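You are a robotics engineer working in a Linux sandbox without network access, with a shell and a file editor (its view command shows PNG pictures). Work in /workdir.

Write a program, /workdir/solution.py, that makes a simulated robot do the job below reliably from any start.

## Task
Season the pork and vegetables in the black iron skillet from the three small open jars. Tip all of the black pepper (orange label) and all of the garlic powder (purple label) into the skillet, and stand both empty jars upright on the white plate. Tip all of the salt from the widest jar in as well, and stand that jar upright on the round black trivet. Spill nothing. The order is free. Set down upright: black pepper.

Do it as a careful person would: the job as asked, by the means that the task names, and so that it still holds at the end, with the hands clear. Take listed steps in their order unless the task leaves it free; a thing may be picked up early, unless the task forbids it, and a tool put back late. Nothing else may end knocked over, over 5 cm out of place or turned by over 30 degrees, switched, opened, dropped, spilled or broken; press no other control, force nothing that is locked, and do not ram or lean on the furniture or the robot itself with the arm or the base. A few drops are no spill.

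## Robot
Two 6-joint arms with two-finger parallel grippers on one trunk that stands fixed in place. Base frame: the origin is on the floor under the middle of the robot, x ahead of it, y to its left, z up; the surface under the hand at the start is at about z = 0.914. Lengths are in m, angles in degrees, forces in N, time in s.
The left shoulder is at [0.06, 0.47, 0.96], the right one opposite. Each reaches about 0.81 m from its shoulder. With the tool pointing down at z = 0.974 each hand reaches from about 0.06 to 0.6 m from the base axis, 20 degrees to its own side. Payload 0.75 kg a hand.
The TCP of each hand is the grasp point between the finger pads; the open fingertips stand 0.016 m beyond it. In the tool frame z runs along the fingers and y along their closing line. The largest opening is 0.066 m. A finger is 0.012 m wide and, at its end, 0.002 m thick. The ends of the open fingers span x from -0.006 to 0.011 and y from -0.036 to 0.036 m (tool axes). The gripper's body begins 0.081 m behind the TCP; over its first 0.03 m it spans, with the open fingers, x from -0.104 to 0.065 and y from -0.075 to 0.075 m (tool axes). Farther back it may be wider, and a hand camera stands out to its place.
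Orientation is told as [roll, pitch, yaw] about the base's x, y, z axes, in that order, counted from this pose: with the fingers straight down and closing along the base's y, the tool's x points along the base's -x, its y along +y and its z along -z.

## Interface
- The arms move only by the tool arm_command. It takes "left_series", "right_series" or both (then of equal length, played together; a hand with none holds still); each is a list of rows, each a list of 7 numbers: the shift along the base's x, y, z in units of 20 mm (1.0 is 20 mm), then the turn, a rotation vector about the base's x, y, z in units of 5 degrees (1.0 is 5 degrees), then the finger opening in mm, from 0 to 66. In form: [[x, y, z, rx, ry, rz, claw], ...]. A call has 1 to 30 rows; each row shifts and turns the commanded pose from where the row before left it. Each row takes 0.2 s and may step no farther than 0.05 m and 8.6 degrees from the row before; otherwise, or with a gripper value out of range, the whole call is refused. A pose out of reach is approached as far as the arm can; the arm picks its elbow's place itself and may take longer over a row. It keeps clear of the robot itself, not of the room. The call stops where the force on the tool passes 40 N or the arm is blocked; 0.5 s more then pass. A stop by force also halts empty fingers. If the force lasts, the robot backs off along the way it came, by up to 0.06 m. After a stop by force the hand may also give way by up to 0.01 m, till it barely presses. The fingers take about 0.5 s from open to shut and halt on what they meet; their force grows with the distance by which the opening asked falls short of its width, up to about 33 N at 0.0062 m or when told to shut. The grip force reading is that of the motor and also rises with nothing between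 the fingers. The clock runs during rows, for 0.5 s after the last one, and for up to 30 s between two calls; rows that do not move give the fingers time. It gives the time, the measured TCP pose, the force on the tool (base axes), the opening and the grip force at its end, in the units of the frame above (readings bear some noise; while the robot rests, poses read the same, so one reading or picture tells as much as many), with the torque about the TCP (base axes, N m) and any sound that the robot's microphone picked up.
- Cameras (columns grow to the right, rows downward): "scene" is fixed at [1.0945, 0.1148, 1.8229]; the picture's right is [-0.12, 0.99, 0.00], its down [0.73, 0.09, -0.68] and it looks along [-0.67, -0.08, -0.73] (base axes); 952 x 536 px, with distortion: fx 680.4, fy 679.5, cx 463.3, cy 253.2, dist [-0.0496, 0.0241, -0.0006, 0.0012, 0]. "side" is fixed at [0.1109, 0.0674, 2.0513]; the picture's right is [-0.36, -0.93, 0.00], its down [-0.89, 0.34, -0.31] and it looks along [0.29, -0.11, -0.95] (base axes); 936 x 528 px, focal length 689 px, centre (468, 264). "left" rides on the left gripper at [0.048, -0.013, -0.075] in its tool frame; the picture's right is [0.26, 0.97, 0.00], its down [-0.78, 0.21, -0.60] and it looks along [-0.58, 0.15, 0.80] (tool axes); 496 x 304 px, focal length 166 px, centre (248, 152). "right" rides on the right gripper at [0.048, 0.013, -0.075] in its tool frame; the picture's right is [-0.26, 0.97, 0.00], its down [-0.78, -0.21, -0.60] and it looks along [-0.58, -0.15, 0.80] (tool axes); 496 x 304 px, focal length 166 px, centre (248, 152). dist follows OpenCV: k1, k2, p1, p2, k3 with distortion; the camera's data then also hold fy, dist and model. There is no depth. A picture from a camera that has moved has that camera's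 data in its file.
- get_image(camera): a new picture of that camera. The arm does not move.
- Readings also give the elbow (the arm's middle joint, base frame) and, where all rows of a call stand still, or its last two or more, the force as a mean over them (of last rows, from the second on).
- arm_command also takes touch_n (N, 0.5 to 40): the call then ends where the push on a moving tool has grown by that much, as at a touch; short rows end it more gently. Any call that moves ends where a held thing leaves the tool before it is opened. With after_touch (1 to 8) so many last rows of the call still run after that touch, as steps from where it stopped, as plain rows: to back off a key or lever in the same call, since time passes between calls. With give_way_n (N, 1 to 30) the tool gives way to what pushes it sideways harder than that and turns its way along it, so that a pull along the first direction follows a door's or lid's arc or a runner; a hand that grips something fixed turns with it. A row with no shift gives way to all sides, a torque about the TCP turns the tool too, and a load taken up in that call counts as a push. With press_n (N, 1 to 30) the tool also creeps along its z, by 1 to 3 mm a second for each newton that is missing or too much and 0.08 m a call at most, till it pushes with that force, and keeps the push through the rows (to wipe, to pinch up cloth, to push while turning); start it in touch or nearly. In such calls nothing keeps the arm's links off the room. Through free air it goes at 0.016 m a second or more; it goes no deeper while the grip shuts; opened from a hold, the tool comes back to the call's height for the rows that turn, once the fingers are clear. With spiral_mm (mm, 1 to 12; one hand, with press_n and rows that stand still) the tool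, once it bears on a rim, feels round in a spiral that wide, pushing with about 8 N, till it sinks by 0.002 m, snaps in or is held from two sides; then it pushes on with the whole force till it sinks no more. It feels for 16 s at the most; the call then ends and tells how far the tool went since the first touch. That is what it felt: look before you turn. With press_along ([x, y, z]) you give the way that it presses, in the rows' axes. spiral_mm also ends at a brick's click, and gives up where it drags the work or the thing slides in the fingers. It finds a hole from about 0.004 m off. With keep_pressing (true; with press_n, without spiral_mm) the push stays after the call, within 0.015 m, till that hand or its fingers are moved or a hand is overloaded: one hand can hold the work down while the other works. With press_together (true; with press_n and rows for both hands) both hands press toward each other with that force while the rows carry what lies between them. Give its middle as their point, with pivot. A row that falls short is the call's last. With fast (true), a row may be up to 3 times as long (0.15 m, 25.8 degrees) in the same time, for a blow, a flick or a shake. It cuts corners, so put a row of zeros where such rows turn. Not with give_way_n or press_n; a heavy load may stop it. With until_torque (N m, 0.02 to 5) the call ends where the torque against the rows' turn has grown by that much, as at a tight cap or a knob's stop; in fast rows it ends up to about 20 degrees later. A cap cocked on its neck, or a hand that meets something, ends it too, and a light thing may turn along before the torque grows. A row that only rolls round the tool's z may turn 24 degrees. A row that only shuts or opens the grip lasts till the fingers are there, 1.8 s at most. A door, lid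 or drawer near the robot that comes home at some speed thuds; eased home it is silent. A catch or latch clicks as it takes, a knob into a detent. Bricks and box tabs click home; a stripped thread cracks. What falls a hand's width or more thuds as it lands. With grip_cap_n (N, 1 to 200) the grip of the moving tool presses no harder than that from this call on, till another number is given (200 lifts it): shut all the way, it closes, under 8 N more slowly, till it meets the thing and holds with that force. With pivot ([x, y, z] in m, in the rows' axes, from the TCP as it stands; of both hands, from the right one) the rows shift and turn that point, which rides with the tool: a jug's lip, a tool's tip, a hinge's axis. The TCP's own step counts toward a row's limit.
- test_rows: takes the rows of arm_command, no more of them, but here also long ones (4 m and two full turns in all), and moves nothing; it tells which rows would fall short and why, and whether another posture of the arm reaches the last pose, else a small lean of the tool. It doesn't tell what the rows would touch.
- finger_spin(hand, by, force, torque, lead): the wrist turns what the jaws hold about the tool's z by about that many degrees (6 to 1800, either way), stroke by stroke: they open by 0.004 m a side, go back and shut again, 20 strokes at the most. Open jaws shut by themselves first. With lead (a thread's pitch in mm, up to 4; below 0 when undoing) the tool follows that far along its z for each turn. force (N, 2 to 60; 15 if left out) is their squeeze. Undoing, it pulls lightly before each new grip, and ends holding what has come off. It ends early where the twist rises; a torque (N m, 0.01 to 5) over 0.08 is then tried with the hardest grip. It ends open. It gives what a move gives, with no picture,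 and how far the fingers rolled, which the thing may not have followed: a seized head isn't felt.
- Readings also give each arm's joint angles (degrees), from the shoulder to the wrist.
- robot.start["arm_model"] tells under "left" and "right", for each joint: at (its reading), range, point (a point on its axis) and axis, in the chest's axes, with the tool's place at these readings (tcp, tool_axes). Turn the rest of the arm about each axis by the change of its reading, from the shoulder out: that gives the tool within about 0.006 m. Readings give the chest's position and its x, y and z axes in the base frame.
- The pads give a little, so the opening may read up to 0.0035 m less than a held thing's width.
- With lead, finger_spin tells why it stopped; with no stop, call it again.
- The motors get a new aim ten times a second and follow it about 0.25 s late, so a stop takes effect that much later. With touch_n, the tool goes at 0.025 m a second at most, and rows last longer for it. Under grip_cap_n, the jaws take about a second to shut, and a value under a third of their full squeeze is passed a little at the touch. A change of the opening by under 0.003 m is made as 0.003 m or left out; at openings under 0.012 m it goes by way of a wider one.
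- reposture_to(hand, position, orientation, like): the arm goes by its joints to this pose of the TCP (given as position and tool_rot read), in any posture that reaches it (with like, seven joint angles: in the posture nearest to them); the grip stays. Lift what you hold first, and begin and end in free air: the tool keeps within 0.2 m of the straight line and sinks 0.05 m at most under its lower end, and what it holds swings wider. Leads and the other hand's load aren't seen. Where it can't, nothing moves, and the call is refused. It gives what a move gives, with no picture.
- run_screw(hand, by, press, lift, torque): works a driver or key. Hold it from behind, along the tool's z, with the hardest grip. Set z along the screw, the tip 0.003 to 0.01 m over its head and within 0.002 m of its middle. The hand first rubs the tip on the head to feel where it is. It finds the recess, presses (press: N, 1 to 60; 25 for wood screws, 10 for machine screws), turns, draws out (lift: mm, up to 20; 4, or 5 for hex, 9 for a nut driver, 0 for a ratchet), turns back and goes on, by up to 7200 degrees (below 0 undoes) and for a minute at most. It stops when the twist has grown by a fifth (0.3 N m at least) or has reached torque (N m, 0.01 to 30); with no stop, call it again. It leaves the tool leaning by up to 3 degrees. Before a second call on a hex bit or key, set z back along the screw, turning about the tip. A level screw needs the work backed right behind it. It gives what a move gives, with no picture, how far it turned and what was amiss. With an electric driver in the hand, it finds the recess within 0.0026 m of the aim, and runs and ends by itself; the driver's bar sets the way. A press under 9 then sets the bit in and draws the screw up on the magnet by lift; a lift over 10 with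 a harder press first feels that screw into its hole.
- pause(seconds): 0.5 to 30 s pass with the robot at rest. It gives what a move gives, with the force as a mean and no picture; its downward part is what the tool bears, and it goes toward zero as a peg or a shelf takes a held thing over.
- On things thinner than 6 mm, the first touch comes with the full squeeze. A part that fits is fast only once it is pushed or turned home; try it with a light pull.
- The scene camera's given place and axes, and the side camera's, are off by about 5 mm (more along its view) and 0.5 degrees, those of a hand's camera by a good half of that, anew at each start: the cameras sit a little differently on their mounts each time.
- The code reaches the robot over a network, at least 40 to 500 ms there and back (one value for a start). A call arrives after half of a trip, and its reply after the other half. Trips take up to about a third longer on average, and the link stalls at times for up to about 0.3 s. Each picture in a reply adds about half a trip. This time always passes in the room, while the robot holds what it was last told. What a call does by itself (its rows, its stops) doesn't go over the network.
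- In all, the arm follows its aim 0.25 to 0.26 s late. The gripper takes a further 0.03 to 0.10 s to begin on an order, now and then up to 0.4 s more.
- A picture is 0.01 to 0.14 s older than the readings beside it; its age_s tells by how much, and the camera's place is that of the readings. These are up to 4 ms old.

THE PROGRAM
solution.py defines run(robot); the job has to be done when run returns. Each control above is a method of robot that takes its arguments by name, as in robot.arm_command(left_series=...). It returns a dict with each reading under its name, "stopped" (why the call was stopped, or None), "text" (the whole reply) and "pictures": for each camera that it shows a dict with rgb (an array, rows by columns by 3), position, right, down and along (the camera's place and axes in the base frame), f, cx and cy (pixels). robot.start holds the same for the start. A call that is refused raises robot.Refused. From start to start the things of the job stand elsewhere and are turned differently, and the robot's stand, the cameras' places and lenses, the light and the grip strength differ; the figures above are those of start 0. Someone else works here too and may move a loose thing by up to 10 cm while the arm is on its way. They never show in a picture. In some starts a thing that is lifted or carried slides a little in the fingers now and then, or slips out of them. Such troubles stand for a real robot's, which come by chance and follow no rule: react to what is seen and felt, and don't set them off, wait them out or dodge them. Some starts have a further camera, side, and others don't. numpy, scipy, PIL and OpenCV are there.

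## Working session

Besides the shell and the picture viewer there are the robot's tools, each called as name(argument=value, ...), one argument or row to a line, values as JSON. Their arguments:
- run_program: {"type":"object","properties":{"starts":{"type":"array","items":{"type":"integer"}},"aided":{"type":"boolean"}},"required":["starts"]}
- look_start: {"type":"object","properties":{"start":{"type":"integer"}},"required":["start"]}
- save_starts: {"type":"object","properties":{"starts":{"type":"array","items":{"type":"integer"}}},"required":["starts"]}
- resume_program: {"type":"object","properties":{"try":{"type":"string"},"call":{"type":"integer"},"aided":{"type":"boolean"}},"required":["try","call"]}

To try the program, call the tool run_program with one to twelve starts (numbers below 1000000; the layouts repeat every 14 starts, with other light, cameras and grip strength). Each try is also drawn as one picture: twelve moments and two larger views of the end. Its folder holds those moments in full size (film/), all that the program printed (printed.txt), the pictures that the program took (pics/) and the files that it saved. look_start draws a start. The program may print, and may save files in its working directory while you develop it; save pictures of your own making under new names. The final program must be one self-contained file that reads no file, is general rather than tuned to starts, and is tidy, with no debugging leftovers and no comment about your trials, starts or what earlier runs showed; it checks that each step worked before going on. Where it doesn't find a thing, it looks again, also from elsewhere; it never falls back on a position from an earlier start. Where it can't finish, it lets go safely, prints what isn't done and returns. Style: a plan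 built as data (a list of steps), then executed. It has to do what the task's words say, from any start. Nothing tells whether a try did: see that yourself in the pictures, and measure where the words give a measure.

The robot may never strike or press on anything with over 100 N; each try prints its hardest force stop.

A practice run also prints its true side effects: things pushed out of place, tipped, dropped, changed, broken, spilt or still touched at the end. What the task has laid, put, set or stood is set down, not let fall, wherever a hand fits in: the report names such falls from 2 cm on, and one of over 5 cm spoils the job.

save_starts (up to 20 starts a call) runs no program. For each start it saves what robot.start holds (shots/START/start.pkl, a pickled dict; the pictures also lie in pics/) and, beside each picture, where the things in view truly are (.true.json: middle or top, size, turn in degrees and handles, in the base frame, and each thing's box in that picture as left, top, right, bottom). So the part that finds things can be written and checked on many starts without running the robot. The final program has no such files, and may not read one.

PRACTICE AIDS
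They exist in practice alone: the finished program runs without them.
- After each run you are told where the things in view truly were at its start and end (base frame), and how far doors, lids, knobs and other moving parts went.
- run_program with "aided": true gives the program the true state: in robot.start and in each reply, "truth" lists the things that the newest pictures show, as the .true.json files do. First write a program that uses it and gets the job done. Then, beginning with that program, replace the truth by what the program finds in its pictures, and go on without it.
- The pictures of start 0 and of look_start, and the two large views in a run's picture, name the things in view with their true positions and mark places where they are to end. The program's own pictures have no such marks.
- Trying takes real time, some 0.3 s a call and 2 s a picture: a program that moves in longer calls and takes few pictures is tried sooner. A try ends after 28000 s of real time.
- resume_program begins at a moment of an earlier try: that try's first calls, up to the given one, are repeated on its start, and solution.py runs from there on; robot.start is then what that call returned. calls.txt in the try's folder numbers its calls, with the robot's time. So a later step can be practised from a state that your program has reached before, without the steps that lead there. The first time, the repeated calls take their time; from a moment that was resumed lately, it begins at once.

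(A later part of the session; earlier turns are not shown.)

```bash
cd /workdir && cat build.sh && wc -l src/*.py && cat src/a_head.py src/b_vision.py
```

```text
#!/bin/sh
cd /workdir
cat src/a_head.py src/b_vision.py src/c_arm.py src/d_plan.py src/e_job.py > final.py
if [ "$1" = final ]; then cp final.py solution.py; else cat final.py src/z_dev.py > solution.py; fi
python3 -m py_compile solution.py && wc -l solution.py
   81 src/a_head.py
  355 src/b_vision.py
  258 src/c_arm.py
  155 src/d_plan.py
  391 src/e_job.py
   55 src/x_lay.py
   14 src/x_neck.py
    6 src/x_noside.py
   12 src/x_res.py
   20 src/x_top.py
   74 src/z_dev.py
 1421 total
"""Season the skillet from three open jars and stand the empty jars on plate and trivet.

The fixed cameras give a rough map of the counter. Each jar is then taken from the side
with the hand camera on top, so that the camera guides the grasp and looks into the held
jar. A roll of the wrist tips the jar over the skillet; it is set down by feel.
"""
from collections import Counter, deque
from dataclasses import dataclass
from itertools import product, takewhile

import cv2
import numpy as np
from scipy.spatial.transform import Rotation

COUNTER_Z = 0.914
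UP = np.array([0.0, 0.0, 1.0])
UPRIGHT = np.eye(3)                     # a stance: its third column runs from foot to rim
WORK_AREA = (0.22, 0.88, -0.60, 0.64)   # x from, x to, y from, y to


@dataclass(frozen=True)
class Kind:
    """A round thing. Heights count from its foot; the rim is the circle that is seen."""
    name: str
    radius: float
    height: float
    rim_radius: float
    rim_height: float
    floor: float = 0.0      # dishes: the height at which things rest on them
    colours: tuple = ()     # of a dish; of a jar's ring, label, label's inside, label's hem and grains


# Colours are red, green and blue in percent of the counter's.
PEPPER = Kind("black pepper jar", 0.020, 0.086, 0.0176, 0.071, colours=(
    (33, 33, 33), (90, 68, 43), (43, 37, 29), (70, 55, 37), (28, 28, 28)))
GARLIC = Kind("garlic powder jar", 0.020, 0.086, 0.0176, 0.071, colours=(
    (58, 53, 76), (52, 46, 66), (39, 35, 46), (49, 43, 64), (64, 59, 47)))
SALT = Kind("salt jar", 0.027, 0.080, 0.0245, 0.066, colours=(
    (120, 122, 128), (90, 91, 95), (61, 63, 67), (37, 41, 49), (68, 72, 77)))
SKILLET = Kind("skillet", 0.130, 0.049, 0.129, 0.048, floor=0.006)
PLATE = Kind("plate", 0.100, 0.020, 0.0995, 0.019, floor=0.008, colours=(117, 120, 127))
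TRIVET = Kind("trivet", 0.090, 0.018, 0.090, 0.014, floor=0.018, colours=(47, 47, 49))
JARS = (PEPPER, GARLIC, SALT)
DESTINATION = {PEPPER: PLATE, GARLIC: PLATE, SALT: TRIVET}
LABEL_HEIGHTS = (0.025, 0.031, 0.057)   # lower edge, top of the hem, upper edge
LABEL_ARC = 200


# ---------------------------------------------------------------- geometry

def turn(rotvec):
    return cv2.Rodrigues(np.asarray(rotvec, float))[0]


def rotvec_of(matrix):
    return Rotation.from_matrix(matrix).as_rotvec()


def heading(azimuth):
    a = np.radians(azimuth)
    return np.array([np.cos(a), np.sin(a), 0.0])


def lying(azimuth):
    """The stance of a jar on its side, with its mouth toward the azimuth."""
    return np.column_stack([-UP, heading(azimuth + 90), heading(azimuth)])


def spokes(count):
    a = np.arange(count) * 2 * np.pi / count
    return np.stack([np.cos(a), np.sin(a), np.zeros(count)], axis=1)


def at_height(point, z):
    return np.array([point[0], point[1], z])


def apart(a, b):
    """Distance of two points as seen from above."""
    return float(np.hypot(a[0] - b[0], a[1] - b[1]))


# ---------------------------------------------------------------- vision

def ramp(value, low, high):
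    return np.clip((value - low) / (high - low), 0.0, 1.0)


def ridge(inside, on, outside):
    """Near one where a line is brighter than both of its sides."""
    rise = 0.75 * np.minimum(on - inside, on - outside) + 0.125 * (2 * on - inside - outside)
    return np.clip(np.tanh(rise), -0.3, 1.0)


class View:
    """A picture with its camera. Colours are logarithms, relative to the counter's."""

    def __init__(self, picture):
        self.position = np.array(picture["position"], float)
        self.axes = np.array([picture["right"], picture["down"], picture["along"]], float)
        self.focal = np.array([picture["f"], picture.get("fy", picture["f"])], float)
        self.middle = np.array([picture["cx"], picture["cy"]], float) - 0.5
        self.dist = picture.get("dist")
        self.rgb = np.asarray(picture["rgb"], np.float32)
        self.free = np.ones(self.rgb.shape[:2], np.float32)
        self.logs = np.log((self.rgb + 15) / (self.counter_colour() + 15)).astype(np.float32)
        self.light = self.logs.mean(axis=2)
        red, green, blue = np.moveaxis(cv2.GaussianBlur(self.logs, (0, 0), 0.7), 2, 0)
        self.warm = red - blue
        self.purple = np.minimum(red, blue) - green

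    def counter_colour(self):
        points = Grid((0.35, 0.8, -0.45, 0.45), 0.008).points(COUNTER_Z)
        seen = self.sample(self.free, points) > 0.99
        colours = self.sample(self.rgb, points)[seen]
        if len(colours) < 100:
            colours = self.rgb.reshape(-1, 3)
        light = colours.sum(axis=1)
        return np.median(colours[light >= 0.6 * np.percentile(light, 80)], axis=0)

    def project(self, points):
        local = (np.asarray(points, float) - self.position) @ self.axes.T
        depth = np.maximum(local[..., 2], 1e-3)
        x, y = np.clip(local[..., 0] / depth, -9, 9), np.clip(local[..., 1] / depth, -9, 9)
        if self.dist is not None:
            k1, k2, p1, p2, k3 = self.dist
            r2 = x * x + y * y
            gain = 1 + r2 * (k1 + r2 * (k2 + r2 * k3))
            x, y = (x * gain + 2 * p1 * x * y + p2 * (r2 + 2 * x * x),
                    y * gain + p1 * (r2 + 2 * y * y) + 2 * p2 * x * y)
        return np.stack([x, y], axis=-1) * self.focal + self.middle

    def rays(self, pixels):
        flat = (pixels - self.middle) / self.focal
        if self.dist is not None:
            r2 = (flat ** 2).sum(axis=-1, keepdims=True)
            flat = flat / (1 + r2 * (self.dist[0] + r2 * self.dist[1]))
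        return flat @ self.axes[:2] + self.axes[2]

    def sample(self, image, points):
        """The image's values at a table of points in the room; zero outside the picture."""
        pixels = np.clip(self.project(points), -9, 9999).astype(np.float32)
        return cv2.remap(image, pixels[..., 0], pixels[..., 1], cv2.INTER_LINEAR)

    def hide(self, solids):
        """Marks the convex solids, each given by its corners, as blocking the view."""
        for corners in solids:
            corners = corners[(corners - self.position) @ self.axes[2] > 0.01]
            if len(corners) > 2:
                hull = cv2.convexHull(self.project(corners).astype(np.int32))
                cv2.fillConvexPoly(self.free, hull, 0.0)

    def rim_image(self, kind):
        """An image in which the thing's rim is bright; one is a clear contrast."""
        if kind is PEPPER:
            return -self.logs.max(axis=2) / 0.3
        if kind is GARLIC:
            return (self.purple - self.warm) / 0.1
        if kind in (SALT, PLATE):
            return (self.light - 0.6 * self.warm) / 0.12
        return (-self.light - 2 * self.warm) / 0.4

    def tint_image(self, kind):
        """How well each pixel's colour fits the thing, from 0 to 1."""
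        if kind is PEPPER:
            return ramp(self.warm, 0.15, 0.4)
        if kind is GARLIC:
            return ramp(self.purple, 0.03, 0.12) * ramp(-self.warm, 0.05, 0.2)
        if kind is SALT:
            return (ramp(-self.warm, 0.03, 0.12) * ramp(self.light, -1.2, -0.8)
                    * ramp(-self.purple, -0.1, -0.04))
        if kind is PLATE:
            return ramp(self.light - 1.5 * np.maximum(self.warm, -0.15), -0.1, 0.1)
        return ramp(-self.light - 2 * self.warm, 0.25, 0.55) * ramp(self.warm, -0.55, -0.4)


class Grid:
    """Evenly spaced places in a rectangle of the counter."""

    def __init__(self, area, step):
        self.step = step
        self.x, self.y = np.meshgrid(np.arange(area[0], area[1], step),
                                     np.arange(area[2], area[3], step), indexing="ij")

    @classmethod
    def around(cls, point, reach, step):
        return cls((point[0] - reach, point[0] + reach, point[1] - reach, point[1] + reach), step)

    def points(self, z):
        return np.stack([self.x, self.y, np.full_like(self.x, z)], axis=-1)

    def shifted(self, layer, offset):
        """At each place, the layer's value at that offset from it."""
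        move = np.float32([[1, 0, -offset[1] / self.step], [0, 1, -offset[0] / self.step]])
        return cv2.warpAffine(layer, move, layer.shape[::-1])

    def mean_within(self, layer, radius, inner=-1.0):
        span = np.arange(-int(radius / self.step), int(radius / self.step) + 1) * self.step
        distance = np.hypot(span[:, None], span[None, :])
        kernel = ((distance <= radius) & (distance > inner)).astype(np.float32)
        return cv2.filter2D(layer, -1, kernel / kernel.sum(), borderType=cv2.BORDER_CONSTANT)

    def distance_to(self, point):
        return np.hypot(self.x - point[0], self.y - point[1])

    def widened(self, score, slack):
        """At each place, the best score within the slack of it."""
        size = 2 * int(slack / self.step) + 1
        return cv2.dilate(score, cv2.getStructuringElement(cv2.MORPH_ELLIPSE, (size, size)))

    def best(self, score):
        index = np.unravel_index(np.argmax(score), score.shape)
        return np.array([self.x[index], self.y[index]]), float(score[index])


def detail(logs, blur):
    """Brightness and two hues of a picture of colour logarithms, less their local mean."""
    red, green, blue = np.moveaxis(logs, 2, 0)
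    channels = np.stack([(red + green + blue) / 3, 1.5 * (red - blue),
                         3.0 * ((red + blue) / 2 - green)], axis=2).astype(np.float32)
    return cv2.GaussianBlur(channels, (0, 0), 0.7) - cv2.GaussianBlur(channels, (0, 0), blur)


def draw_jar(view, jar, foot, stance, on_dish, corner, size):
    """How the jar would look in a window of the picture, for several turns of its label.

    A jar on the counter is drawn with grains, one on its dish is drawn empty.
    """
    columns, rows = np.meshgrid(np.arange(2 * size[0]), np.arange(2 * size[1]))
    rays = view.rays(np.stack([columns, rows], axis=-1) / 2 - 0.25 + corner) @ stance
    eye = (view.position - foot) @ stance
    climb = np.copysign(np.maximum(np.abs(rays[..., 2]), 1e-3), rays[..., 2])
    drift = rays[..., :2] / climb[..., None]                    # sideways per unit of height
    base = eye[:2] - drift * eye[2]
    slope = np.maximum((drift ** 2).sum(axis=-1), 1e-9)
    nearest = -(base * drift).sum(axis=-1) / slope              # height of the closest approach

    def offset(height):
        return base + drift * height[..., None]

    def distance(low, high):
        return np.linalg.norm(offset(np.clip(nearest, low, high)), axis=-1)

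    low, high = jar.rim_height - 0.0012, jar.rim_height + 0.0012
    widest = np.maximum(distance(low, low), distance(high, high))
    ring = (distance(low, high) < jar.rim_radius + 0.0014) & (widest > jar.rim_radius - 0.0014)
    grains = (distance(0.004, 0.018 if stance is UPRIGHT else 0.04) < jar.radius - 0.0035) & (not on_dish)
    dish = (distance(0, 0) < DESTINATION[jar].radius) & on_dish
    chord = np.sqrt(np.maximum(jar.radius ** 2 - distance(-9, 9) ** 2, 0) / slope)
    ring_colour, outside, inside, hem, grain_colour = np.float32(jar.colours) / 100
    if stance is not UPRIGHT:       # the light from above then falls on the label, not on the ring
        ring_colour, outside, hem = 0.7 * ring_colour, 1.25 * outside, 1.25 * hem
    drawings = []
    for facing in spokes(8):
        picture = np.ones(chord.shape + (3,), np.float32)
        picture[dish] = np.float32(DESTINATION[jar].colours) / 100
        for height, colour, in_front in ((nearest + np.sign(climb) * chord, inside, False),
                                         (nearest - np.sign(climb) * chord, outside, True)):
            label = ((chord > 0) & (height > LABEL_HEIGHTS[0]) & (height < LABEL_HEIGHTS[2])
                     & (offset(height) @ facing[:2] > jar.radius * np.cos(np.radians(LABEL_ARC / 2))))
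            if not in_front:
                picture[grains] = grain_colour
            picture[label] = colour
            picture[label & (height < LABEL_HEIGHTS[1])] = np.minimum(hem, colour)
        picture[ring] = ring_colour
        drawings.append(np.log(cv2.resize(picture, tuple(size), interpolation=cv2.INTER_AREA)))
    return drawings


def drawing_match(view, jar, grid, ground_z, stance=UPRIGHT):
    """At each place, how well a drawing of the jar with its middle there matches the picture."""
    score = np.zeros(grid.x.shape, np.float32)
    middle_z = ground_z + (jar.height / 2 if stance is UPRIGHT else jar.radius)
    points = grid.points(middle_z)
    tile = max(int(0.17 * (view.position[2] - middle_z) / grid.step), 2)
    blur = 0.012 * view.focal[0] / np.linalg.norm(view.position - points.mean(axis=(0, 1)))
    picture = detail(view.logs, blur) * view.free[..., None]
    outline = np.concatenate([spokes(12) * (jar.radius + 0.003) + UP * z
                              for z in (0.0, jar.rim_height)]) @ stance.T
    for i in range(0, score.shape[0], tile):
        for j in range(0, score.shape[1], tile):
            part = points[i:i + tile, j:j + tile]
            if view.sample(view.free, part).max() < 1:
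                continue
            middle = part.mean(axis=(0, 1))
            foot = middle - stance[:, 2] * jar.height / 2
            pixels = view.project(foot + outline)
            corner = np.floor(pixels.min(axis=0))
            size = (pixels.max(axis=0) - corner + 2).astype(int)
            corners = view.project(part) - view.project(middle) + corner
            first = np.floor(corners.min(axis=(0, 1))).astype(int)
            extent = np.ceil(corners.max(axis=(0, 1))).astype(int) - first + size + 1
            if extent.max() > 300:
                continue
            window = cv2.warpAffine(picture, np.float32([[1, 0, -first[0]], [0, 1, -first[1]]]),
                                    tuple(extent))
            mask = np.zeros(size[::-1], np.float32)
            cv2.fillConvexPoly(mask, cv2.convexHull(np.int32(np.round(pixels - corner))), 1.0)
            energy = cv2.matchTemplate((window ** 2).sum(axis=2), mask, cv2.TM_CCORR)
            match = 0.0
            for drawing in draw_jar(view, jar, foot, stance, ground_z > COUNTER_Z, corner, size):
                pad = int(2 * blur) + 1
                drawing = np.pad(drawing, ((pad, pad), (pad, pad), (0, 0)))
                pattern = detail(drawing, blur)[pad:-pad, pad:-pad] * mask[..., None]
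                own = (pattern ** 2).sum()
                match = np.maximum(match, cv2.matchTemplate(window, pattern, cv2.TM_CCORR)
                                   / np.sqrt(own * (np.maximum(energy, 0) + 0.1 * own)))
            at = (corners - first).astype(np.float32)
            score[i:i + tile, j:j + tile] = cv2.remap(match, at[..., 0], at[..., 1], cv2.INTER_LINEAR)
    return score


def tint_share(view, jar, grid, middle_z):
    """At each place, how much more of the jar's colour lies there than round about."""
    tint = view.sample(view.tint_image(jar), grid.points(middle_z))
    return grid.mean_within(tint, jar.radius) - grid.mean_within(tint, 0.06, inner=0.045)


def jar_score(view, jar, grid, foot_z):
    """At each place, the evidence for that jar standing there: drawing, ring and colour."""
    layer = view.sample(view.rim_image(jar), grid.points(foot_z + jar.rim_height))
    ring = np.mean([ridge(*(grid.shifted(layer, spoke * (jar.rim_radius + step))
                            for step in (-0.0045, 0.0, 0.0045))) for spoke in spokes(24)], axis=0)
    share = tint_share(view, jar, grid, foot_z + jar.height / 2)
    floor = 0.25 if jar is SALT else 0.85   # the pale salt jar needs every cue
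    return (drawing_match(view, jar, grid, foot_z)
            * (floor + (1 - floor) * ramp(cv2.dilate(ring, np.ones((3, 3))), 0.0, 0.5))
            * (floor + (1 - floor) * ramp(share, 0.0, 0.1)))


def dish_score(view, dish, grid, foot_z):
    """At each place, the evidence for that dish lying there: its outline and its colour."""
    points = grid.points(foot_z + dish.rim_height)
    layer, free = view.sample(view.rim_image(dish), points), view.sample(view.free, points)
    edge, count, directions = 0.0, 0.0, spokes(48)
    for spoke in directions:
        inner, outer = spoke * (dish.rim_radius - 0.005), spoke * (dish.rim_radius + 0.005)
        seen = (grid.shifted(free, inner) > 0.99) & (grid.shifted(free, outer) > 0.99)
        edge = edge + np.tanh(grid.shifted(layer, inner) - grid.shifted(layer, outer)) * seen
        count = count + seen
    edge = edge / np.maximum(count, 0.4 * len(directions))
    share = (grid.mean_within(view.sample(view.tint_image(dish), points) * free, dish.radius)
             / np.maximum(grid.mean_within(free, dish.radius), 0.2))
    return (np.maximum(edge, 0.0) * ramp(share, 0.3, 0.7)).astype(np.float32)


def least_evidence(kind):
    return 0.2 if kind is SALT else 0.3 if kind in JARS else 0.4


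def room_for(kind, grid, taken):
    """The places at which the other things leave room for this one. Jars may stand on dishes."""
    allowed = grid.x > WORK_AREA[0] + kind.radius
    for other, foot in taken.items():
        pair = {kind, other}
        if other is not kind and not (pair & set(JARS) and pair & {PLATE, TRIVET}):
            allowed &= grid.distance_to(foot) > 0.75 * (kind.radius + other.radius)
    return allowed


def locate(views, kind, foot_z, taken, near=None, reach=0.14, strictness=1.0):
    """The foot of the thing by the views' joint evidence, or None if they don't show it.

    It is sought within reach of a place or all over the counter, but not where the taken
    places leave no room for it.
    """
    step, margin = (0.002, 0.03) if kind in JARS else (0.004, kind.radius + 0.01)
    grid = Grid(WORK_AREA, step) if near is None else Grid.around(near, reach + margin, step)
    allowed = room_for(kind, grid, taken)
    scores = [(jar_score if kind in JARS else dish_score)(view, kind, grid, foot_z) * allowed
              for view in views]
    heights = (0.02, kind.rim_height) if kind in JARS else (kind.rim_height,)
    sights = [ramp(grid.mean_within(np.mean([view.sample(view.free, grid.points(foot_z + height))
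                                             for height in heights], axis=0), kind.radius), 0.2, 0.8)
              for view in views]
    joint = (sum(sight * grid.widened(score, 0.012) for sight, score in zip(sights, scores))
             / np.maximum(sum(sights), 1))
    rough, evidence = grid.best(joint if near is None else joint * (grid.distance_to(near) < reach))
    if evidence <= strictness * least_evidence(kind):
        return None
    peaks = [grid.best(sight * score * (grid.distance_to(rough) < 0.028)) for sight, score in zip(sights, scores)]
    weights = [max(peak - least_evidence(kind) / 2, 1e-3) ** 2 for _, peak in peaks]
    return at_height(np.average([spot for spot, _ in peaks], axis=0, weights=weights), foot_z)


def locate_fallen(views, jar, taken, near):
    """The foot and the stance of the jar if it is seen lying, not standing, near that place."""
    grid = Grid.around(near, 0.15, 0.002)
    tint = np.max([tint_share(view, jar, grid, COUNTER_Z + jar.radius) for view in views], axis=0)
    weight = room_for(jar, grid, taken) * (0.5 + 0.5 * ramp(tint, 0.0, 0.15))

    def fit(stance, ground_z=COUNTER_Z):
        scores = [grid.widened(drawing_match(view, jar, grid, ground_z, stance), 0.006) for view in views]
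        return (*grid.best(cv2.GaussianBlur(np.mean(scores, axis=0), (0, 0), 1.5) * weight), stance)

    middle, evidence, stance = max((fit(lying(azimuth)) for azimuth in range(0, 360, 10)),
                                   key=lambda found: found[1])
    standing = max(fit(UPRIGHT, COUNTER_Z + floor)[1] for floor in (0.0, DESTINATION[jar].floor))
    if evidence < max(0.34, standing + 0.05):
        return None
    return at_height(middle, COUNTER_Z + jar.radius) - stance[:, 2] * jar.height / 2, stance


def fit_rim(view, kind, centre, reach, axes=UPRIGHT):
    """Finds the middle of the thing's rim in space, its distance told by its size.

    The rim lies in the plane of the first two axes; the reach tells how far the search
    goes from the given centre along each of the three. Gives the middle and a score.
    """
    image, circle = view.rim_image(kind), spokes(48) @ axes.T
    steps = (-0.003, -0.0008, 0.0008, 0.003) if kind in JARS else (-0.003, -0.001, 0.001, 0.003)
    for counts in (np.divide(reach, (0.0012, 0.0012, 0.004)).astype(int), (4, 4, 3), (4, 4, 3)):
        spans = [np.linspace(-far, far, 2 * count + 1) for far, count in zip(reach, counts)]
        shifts = np.stack(np.meshgrid(*spans), axis=-1).reshape(-1, 3)
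        sight = centre - view.position
        centres = (centre + shifts[:, :2] @ axes[:, :2].T
                   + shifts[:, 2:] * sight / (sight @ axes[:, 2]))
        rings = [centres[:, None] + circle * (kind.rim_radius + step) for step in steps]
        seen = view.sample(view.free, rings[-1]) > 0.99
        inside, inner, outer, outside = (view.sample(image, ring) / 2 for ring in rings)
        if kind in JARS:
            contrast = (ridge(inside, inner, outside) + ridge(inside, outer, outside)) / 2
        else:
            contrast = np.tanh((inside + inner - outer - outside) / 2)
        score = (contrast * seen).sum(axis=1) / np.maximum(seen.sum(axis=1), 0.35 * len(circle))
        centre = centres[np.argmax(score)]
        reach = 1.3 * np.divide(reach, counts)
    return centre, float(score.max())


def speckle(view, jar, foot, axis):
    """How grainy the jar's floor looks through its mouth: up to 0.5, and near 0 if it is bare."""
    slopes = cv2.cornerEigenValsAndVecs(view.light, 9, 3)[..., :2]
    grainy = slopes.min(axis=2) / (slopes.sum(axis=2) + 0.002)
    floor = foot + 0.01 * axis + spokes(16) * np.linspace(0.1, 0.5, 5)[:, None, None] * jar.radius
    return float(np.median(view.sample(grainy, floor)))
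```

```bash
cd /workdir && cat src/c_arm.py src/d_plan.py
```

```text
# ---------------------------------------------------------------- arms

# A pose is [x, y, z, azimuth, pitch, roll]: the fingers point along the azimuth and by the
# pitch below the level. A roll of 180 or -180 degrees puts the hand camera on top.
# Joints are [waist, upper arm's elevation, elbow's bend, forearm roll, wrist bend, wrist roll].

OPEN = 0.066
JOINT_LOW = np.radians([-120, 12, 38, -165, 14, -165])      # also keeps elbow and wrist bent
JOINT_HIGH = np.radians([120, 150, 160, 165, 120, 165])
STRETCHED = np.radians(12)      # the least bend of the elbow that is ever asked for
JOINT_PLAY = np.radians([0.12, 1.05, 0.55, 0.15, 0.15, 0.15])   # how far friction makes each lag
HAND_BALLS = np.array([                 # x, y, z in the tool frame, and radius
    (0, -0.055, -0.095, 0.025), (0, 0, -0.095, 0.025), (0, 0.055, -0.095, 0.025),
    (0, 0, -0.13, 0.035), (0, 0, -0.17, 0.035), (0, 0, -0.2, 0.035),
    (-0.05, 0, -0.125, 0.02), (-0.087, 0, -0.115, 0.028), (0.048, 0, -0.08, 0.024)])
FINGER_BALLS = np.array([               # y counts outward from the pad
    (0, 0.001, 0.012, 0.005), (0, 0.004, 0.0, 0.007), (0, 0.008, -0.014, 0.01),
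    (0, 0.013, -0.03, 0.014), (0, 0.02, -0.055, 0.022)])
FINGER_CORNERS = np.array([
    (0.009, -0.002, 0.019), (-0.008, -0.002, 0.019), (0.009, 0.006, 0.019), (0.018, 0.028, -0.025),
    (0.022, 0.048, -0.05), (0.02, 0.06, -0.07), (0.02, -0.002, -0.07), (-0.02, -0.002, -0.07),
    (-0.02, 0.06, -0.07)])
FINGER_EDGE = np.linspace((-0.0188, 0.0055, -0.03), (-0.0052, 0.0013, 0.01), 20)   # toward the gap
CUBE = np.array(list(product((-1, 1), repeat=3)))
ALONG_FOREARM = np.array([[0.0, 0, 1], [0, 1, 0], [-1, 0, 0]])     # tool axes with a straight wrist


class Setback(Exception):
    """A step did not work out. The remedy names steps to take before it is tried again."""

    def __init__(self, reason, remedy=()):
        super().__init__(reason)
        self.remedy = remedy


def pose_at(position, azimuth, pitch, roll):
    return np.array([*position, azimuth, pitch, roll], float)


def moved(pose, shift):
    return np.concatenate([pose[:3] + shift, pose[3:]])


def axes_of(pose):
    return Rotation.from_euler("ZYX", pose[3:], degrees=True).as_matrix() @ ALONG_FOREARM


def between(*poses):
    """Closely spaced poses on straight lines through the given ones."""
    dense = [poses[0]]
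    for start, end in zip(poses, poses[1:]):
        count = max(np.linalg.norm(end[:3] - start[:3]) / 0.02, np.abs(end[3:] - start[3:]).max() / 6)
        dense.extend(np.linspace(start, end, int(np.ceil(count)) + 1)[1:])
    return dense


def strain(joints):
    """By how many degrees the worst joint leaves its comfortable range."""
    return float(np.degrees(np.maximum(JOINT_LOW - joints, joints - JOINT_HIGH).max().clip(0)))


class Arm:
    """One arm: its kinematics, its shape, and moves that make up for the joints' friction."""

    def __init__(self, robot, side):
        self.robot, self.side, self.reading = robot, side, robot.start
        model = robot.start["arm_model"][side]
        shoulder, elbow, wrist = (np.array(model["point"][i]) for i in (1, 3, 5))
        self.shoulder = shoulder + robot.start["chest position"]
        self.upper, self.fore = np.linalg.norm(elbow - shoulder), np.linalg.norm(wrist - elbow)
        self.hand = np.linalg.norm(model["tcp"] - wrist)
        self.home = self.joints()
        self.lag = np.zeros(6)      # where each motor's aim stands within its play
        self.claw = OPEN            # the opening asked for
        self.aim = None             # the pose asked for last
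        self.jar = None             # what the hand holds
        self.jar_foot = self.jar_axis = None    # the held jar, in the tool frame
        self.jar_width = None       # the opening at which it was gripped
        self.sense = 1              # to which side of the arm's plane the hand points with it
        self.camera_errors = []     # how far the hand camera was seen to sit off its given place

    def position(self):
        return np.array(self.reading[self.side + "_position"], float)

    def axes(self):
        angles = self.reading[self.side + "_tool_rot"]
        return Rotation.from_euler("xyz", angles, degrees=True).as_matrix() * [-1, 1, -1]

    def pose(self):
        angles = Rotation.from_matrix(self.axes() @ ALONG_FOREARM.T).as_euler("ZYX", degrees=True)
        return pose_at(self.position(), *angles)

    def width(self):
        return self.reading[self.side + "_width"]

    def upward_force(self):
        return self.reading[self.side + "_contact_force"][2]

    def joints(self):
        return self.solve(self.position(), self.axes())

    def parked(self):
        return np.abs(self.joints() - self.home).max() < 0.1

    def bearing(self, point):
        return np.degrees(np.arctan2(point[1] - self.shoulder[1], point[0] - self.shoulder[0]))

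    def solve(self, position, axes):
        """The joints for a place of the tool. Beyond reach the elbow's bend is negative."""
        x, y, z = position - self.hand * axes[:, 2] - self.shoulder
        cosine = (x * x + y * y + z * z - self.upper ** 2 - self.fore ** 2) / (2 * self.upper * self.fore)
        bend = np.arccos(np.clip(cosine, -1, 1)) - 4 * max(cosine - 1, 0)
        waist = np.arctan2(y, x)
        elevation = np.arctan2(z, np.hypot(x, y)) + np.arctan2(
            self.fore * np.sin(bend), self.upper + self.fore * np.cos(bend))
        m = (turn((0, 0, waist)) @ turn((0, bend - elevation, 0))).T @ axes @ ALONG_FOREARM.T
        return np.array([waist, elevation, bend, np.arctan2(m[1, 0], -m[2, 0]),
                         np.arccos(np.clip(m[0, 0], -1, 1)), np.arctan2(m[0, 1], m[0, 2])])

    def route(self, *poses):
        return np.array([self.solve(pose[:3], axes_of(pose)) for pose in between(*poses)])

    def place(self, joints):
        """The tool's position and axes, and the elbow's position."""
        waist, elevation, bend, roll, wrist, spin = joints
        plane = turn((0, 0, waist))
        elbow = self.shoulder + self.upper * plane @ [np.cos(elevation), 0, np.sin(elevation)]
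        forearm = plane @ turn((0, bend - elevation, 0))
        axes = forearm @ turn((roll, 0, 0)) @ turn((0, wrist, 0)) @ turn((spin, 0, 0)) @ ALONG_FOREARM
        return elbow + self.fore * forearm[:, 0] + self.hand * axes[:, 2], axes, elbow

    def balls(self, joints, opening):
        """Hand and forearm as balls: rows of x, y, z, radius."""
        position, axes, elbow = self.place(joints)
        finger = FINGER_BALLS + [0, opening / 2, 0, 0]
        local = np.vstack([HAND_BALLS, finger, finger * [1, -1, 1, 1]])
        forearm = np.linspace(position - self.hand * axes[:, 2], elbow, 7)[1:]
        return np.vstack([np.column_stack([position + local[:, :3] @ axes.T, local[:, 3]]),
                          np.column_stack([forearm, np.full(len(forearm), 0.035)])])

    def jar_line(self, position=None, axes=None):
        """The foot and the axis of the held jar, with the tool at that place or as it stands."""
        if position is None:
            position, axes = self.position(), self.axes()
        return position + axes @ self.jar_foot, axes @ self.jar_axis

    def upright_pitch(self):
        """The hand's pitch at which the held jar is upright."""
        return np.degrees(np.arcsin(-self.jar_axis[2]))

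    def holds_neck(self):
        """The opening shrinks when the held jar slides down till its ring rests on the fingers."""
        return self.width() < self.jar_width - 0.002

    def feel_jar(self):
        """Learns from the opening whether the held jar is gone or hangs by its neck."""
        if self.width() < self.jar.radius:
            lost, self.jar = self.jar, None
            raise Setback(f"the {lost.name} slipped out of the fingers")
        if self.holds_neck():
            self.jar_foot = (0.003 - self.jar.rim_height) * self.jar_axis

    def solids(self):
        """The corners of convex solids that cover the whole arm."""
        joints = self.joints()
        upper_arm = np.vstack([end + 0.035 * CUBE for end in (self.shoulder, self.place(joints)[2])])
        return [upper_arm, *self.jar_solids(),
                *(ball[:3] + ball[3] * CUBE for ball in self.balls(joints, self.width()))]

    def jar_solids(self):
        if self.jar is None:
            return []
        foot, axis = self.jar_line()
        return [np.vstack([foot + axis * height + spokes(12) * (self.jar.radius + 0.003)
                           for height in (0.0, self.jar.rim_height)])]

    def on_finger(self, points, sense):
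        """Where points given for a finger lie in the room."""
        return self.position() + (points + [0, self.width() / 2, 0]) * [1, sense, 1] @ self.axes().T

    def gauge_camera(self, view):
        """Notes how far the hand camera sits off its given place, by how it sees the open fingers."""
        span = np.arange(-0.007, 0.0071, 0.00035)
        shifts = np.array(list(product(span, span, [0.0])))
        moves = (shifts @ self.axes().T)[:, None]
        contrasts = []
        for sense in (1, -1):
            gap, finger = (view.sample(view.light, self.on_finger(FINGER_EDGE + [0, out, 0], sense) + moves)
                           for out in (-0.0008, 0.0008))
            contrasts.append(np.tanh(gap - finger).mean(axis=1))
        best = np.argmax(np.sum(contrasts, axis=0))
        if min(contrast[best] for contrast in contrasts) > 0.4:
            self.camera_errors.append(shifts[best])

    def look(self, past_jar=False):
        """A view from the hand camera, with the fingers marked, and the held jar if it is in the way."""
        view = View(self.robot.get_image(camera=self.side)["pictures"][self.side])
        if self.width() > OPEN - 0.002:
            self.gauge_camera(view)
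        if self.camera_errors:
            view.position -= self.axes() @ np.median(self.camera_errors, axis=0)
        view.hide([self.on_finger(FINGER_CORNERS, sense) for sense in (1, -1)])
        if past_jar:
            view.hide(self.jar_solids())
        return view

    def call(self, method, **arguments):
        try:
            self.reading = getattr(self.robot, method)(**arguments)
        except self.robot.Refused as refusal:
            raise Setback(f"the {self.side} arm refused a move: {refusal}") from None
        return self.reading

    def follow(self, route, speed):
        """Runs along the joint route, at so many metres a second at the most."""
        if route[:, 2].min() < STRETCHED:
            raise Setback(f"the goal is out of the {self.side} arm's reach")
        joints, rows = self.joints(), []
        position, axes, _ = self.place(joints + self.lag)
        for goal in route:
            self.lag = np.clip(self.lag + 8 * (goal - joints), -JOINT_PLAY, JOINT_PLAY)
            next_position, next_axes, _ = self.place(goal + self.lag)
            shift, spin = next_position - position, np.degrees(rotvec_of(next_axes @ axes.T))
            count = int(max(np.linalg.norm(shift) / (0.2 * speed), np.linalg.norm(spin) / 8)) + 1
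            rows += [[*map(float, shift / count / 0.02), *map(float, spin / count / 5),
                      self.claw * 1000]] * count
            joints, position, axes = goal, next_position, next_axes
        for first in range(0, len(rows), 30):
            self.call("arm_command", **{self.side + "_series": rows[first:first + 30]})
            if self.jar is not None:
                self.feel_jar()
            if self.reading["stopped"]:
                self.lag = np.zeros(6)
                raise Setback(f"the {self.side} arm was stopped: {self.reading['stopped']}")
        self.arrived(route[-1])

    def arrived(self, joints):
        position, axes, _ = self.place(joints)
        if (np.linalg.norm(self.position() - position) > 0.04
                or np.linalg.norm(rotvec_of(self.axes() @ axes.T)) > np.radians(10)):
            raise Setback(f"the {self.side} arm fell short of its goal")

    def move(self, *poses, speed=0.12, within=None):
        """Goes in straight lines through the poses; corrects till it is within that of the last."""
        route = self.route(self.aim, *poses)
        self.follow(route[1:] if len(route) > 1 else route, speed)
        self.aim = poses[-1]
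        for _ in range(3):
            if within is None or np.linalg.norm(self.position() - self.aim[:3]) <= within:
                break
            self.follow(route[-1:], speed)

    def set_claw(self, *openings):
        self.claw = openings[-1]
        rows = [[0.0] * 6 + [opening * 1000] for opening in (*openings, self.claw, self.claw)]
        self.call("arm_command", **{self.side + "_series": rows})



# ---------------------------------------------------------------- planning of moves

# The planner weighs risks: touching one thing counts as 1, and staying ROOM clear of it as 0.
ROOM = 0.03
GRIP_PITCHES = ((0.0, 50), (0.06, 44))          # price, pitch
FALLEN_PITCHES = ((0.0, 46), (0.2, 50))
GRIP_DEPTHS = ((0.0, 0.03), (0.25, 0.02))       # price, depth of the grip under the jar's ring
SLEWS = (13, 19, 26, 34, 44)    # the hand stays this far off the arm's plane, so the wrist stays bent
CARRY_Z = 1.07
PLATE_SPOT = 0.036              # each of the two jars stands this far from the plate's middle
THROW = 0.036                   # how far the grains fly on beyond the jar's mouth
TIPPING = ((0, 0), (40, 13), (75, 29), (110, 42), (140, 53), (172, 64))     # roll, fall in pitch


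def nearness(gap):
    return max(1 - gap / ROOM, 0.0) ** 2


def crowding(balls, places):
    """The risk that the balls touch the things at their places."""
    total = 0.0
    for kind, foot in places.items():
        out = np.hypot(balls[:, 0] - foot[0], balls[:, 1] - foot[1]) - kind.radius
        if kind is SKILLET:
            out = np.maximum(out, -0.025 - out)
        up = balls[:, 2] - foot[2] - kind.height
        gap = np.where((out > 0) & (up > 0), np.hypot(out, up), np.maximum(out, up))
        total += nearness((gap - balls[:, 3]).min())
    return total


def risk(arm, route, places, opening, carrying=False):
    """The risk of touching things along the joint route, or of straining the joints."""
    balls = np.vstack([arm.balls(joints, opening) for joints in route])
    total = (crowding(balls, places) + nearness((balls[:, 2] - balls[:, 3]).min() - COUNTER_Z)
             + strain(route) / 25)
    if carrying:
        lines = [arm.jar_line(*arm.place(joints)[:2]) for joints in route]
        total += crowding(np.array([[*(foot + axis * height), arm.jar.radius] for foot, axis in lines
                                    for height in (0.015, 0.04, 0.06)]), places)
    return total


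def others(places, kind):
    return {other: foot for other, foot in places.items() if other is not kind}


def backed_off(pose, distance):
    return moved(pose, -distance * axes_of(pose)[:, 2])


def grips(arm, jar, foot, stance):
    """Prices and poses of the hand at a jar in that place, counted from the jar's foot."""
    if stance is not UPRIGHT:       # the usual grip, turned over with the jar
        axis = stance[:, 2]
        for (price, pitch), (extra, depth) in product(FALLEN_PITCHES, GRIP_DEPTHS):
            yield price + extra, pose_at(axis * (jar.rim_height - depth) + UP * 0.002,
                                         np.degrees(np.arctan2(-axis[1], -axis[0])), pitch, 0)
    elif arm.jar is jar:
        for slew in SLEWS:
            pose = pose_at(np.zeros(3), arm.bearing(foot) + arm.sense * slew, arm.upright_pitch(), arm.sense * 180)
            yield 0.003 * abs(slew - 19), moved(pose, -axes_of(pose) @ arm.jar_foot)
    else:
        for (price, pitch), (extra, depth), slew, sense in product(GRIP_PITCHES, GRIP_DEPTHS, SLEWS, (1, -1)):
            pose = pose_at(UP * (jar.rim_height - depth), arm.bearing(foot) + sense * slew, pitch, sense * 180)
            yield price + extra + 0.003 * abs(slew - 19), backed_off(pose, -0.003)


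def best_grip(arm, jar, foot, places, stance=UPRIGHT):
    """The risk and the pose, counted from the jar's foot, of the best way in and out around it."""
    least, best = np.inf, None
    for price, grip in sorted(grips(arm, jar, foot, stance), key=lambda choice: choice[0]):
        if price < least:
            pose = moved(grip, foot)
            total = price + risk(arm, arm.route(backed_off(pose, 0.07), pose), others(places, jar), OPEN)
            if total < least:
                least, best = total, grip
    return least, best


def best_spot(arm, jar, dish, places, follower=None):
    """The risk and the offset from the dish's foot of the best place for a jar on it.

    A jar that is to follow has to stay easy to reach, and needs the opposite place.
    """
    def value(offset):
        spot = places[dish] + offset
        total = best_grip(arm, jar, spot, places)[0]
        total += sum(3 * nearness(apart(spot, foot) - jar.radius - kind.radius)
                     for kind, foot in others(places, jar).items() if kind in JARS)
        if follower is not None:
            later = {**places, jar: spot}
            total += best_grip(arm, follower, places[follower], later)[0]
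            total += best_grip(arm, follower, places[dish] + offset * [-1, -1, 1], later)[0]
        return total

    offsets = (spokes(12) * PLATE_SPOT if dish is PLATE else np.zeros((1, 3))) + UP * dish.floor
    return min(((value(offset), offset) for offset in offsets), key=lambda choice: choice[0])


def lookout_pose(arm, bearing, distance):
    """A pose high over the counter; the bearing counts outward from straight ahead."""
    outward = np.sign(arm.shoulder[1])
    sense, pitch = (outward, 50) if arm.jar is None else (arm.sense, arm.upright_pitch())
    point = at_height(arm.shoulder + distance * heading(outward * bearing), 1.17)
    return pose_at(point, outward * bearing + sense * 25, pitch, sense * 180)


def within_reach(arm, pose):
    """The pose, drawn toward the shoulder as far as the elbow needs."""
    for _ in range(30):
        if arm.route(pose)[0][2] >= JOINT_LOW[2]:
            break
        pose = moved(pose, -0.005 * heading(arm.bearing(pose)))
    return pose


def landing(arm, pose):
    """Where the grains come down that leave the held jar in this pose."""
    foot, axis = arm.jar_line(pose[:3], axes_of(pose))
    lean = axis * [1, 1, 0]
    return at_height(foot + axis * arm.jar.rim_height + THROW * lean / max(np.linalg.norm(lean), 0.6), COUNTER_Z)


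def best_tipping(arm, places):
    """Poses that roll the held jar from upright to mouth down over the skillet."""
    bearing, upright = arm.bearing(places[SKILLET]), arm.upright_pitch()

    def poses(slew, short, extra):
        target = places[SKILLET] - short * heading(bearing)
        level = [pose_at(UP * (CARRY_Z + extra), bearing + arm.sense * slew, upright - fall,
                         arm.sense * (180 - roll)) for roll, fall in TIPPING]
        return [within_reach(arm, moved(pose, target - landing(arm, pose))) for pose in level]

    def value(choice):
        slew, _, extra = choice
        tipping = poses(*choice)
        return (risk(arm, arm.route(*tipping)[::2], places, arm.width(), carrying=True) + 6 * extra
                + 0.003 * slew + 100 * apart(landing(arm, tipping[-2]), places[SKILLET]) ** 2)

    return poses(*min(product((15, 22, 30), (0.0, 0.02, 0.04), (0.0, 0.02, 0.04)), key=value))


def best_swing(arm, goal, places):
    """A joint route to the goal, arched upward as far as the things beneath require."""
    start = arm.joints()
    share = np.linspace(0, 1, int(np.degrees(np.abs(goal - start).max()) / 3) + 4)
    share = (share - 0.08 * np.sin(2 * np.pi * share))[:, None]
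    arch = np.minimum(np.minimum(share, 1 - share) * 5, 1) * np.eye(6)[1]
    routes = [start + share * (goal - start) + arch * np.radians(lift) for lift in (0, 4, 8, 14)]
    risks = [risk(arm, route[1:-1], places, arm.width(), arm.jar is not None) + 0.02 * index
             for index, route in enumerate(routes)]
    return routes[int(np.argmin(risks))][1:]
```

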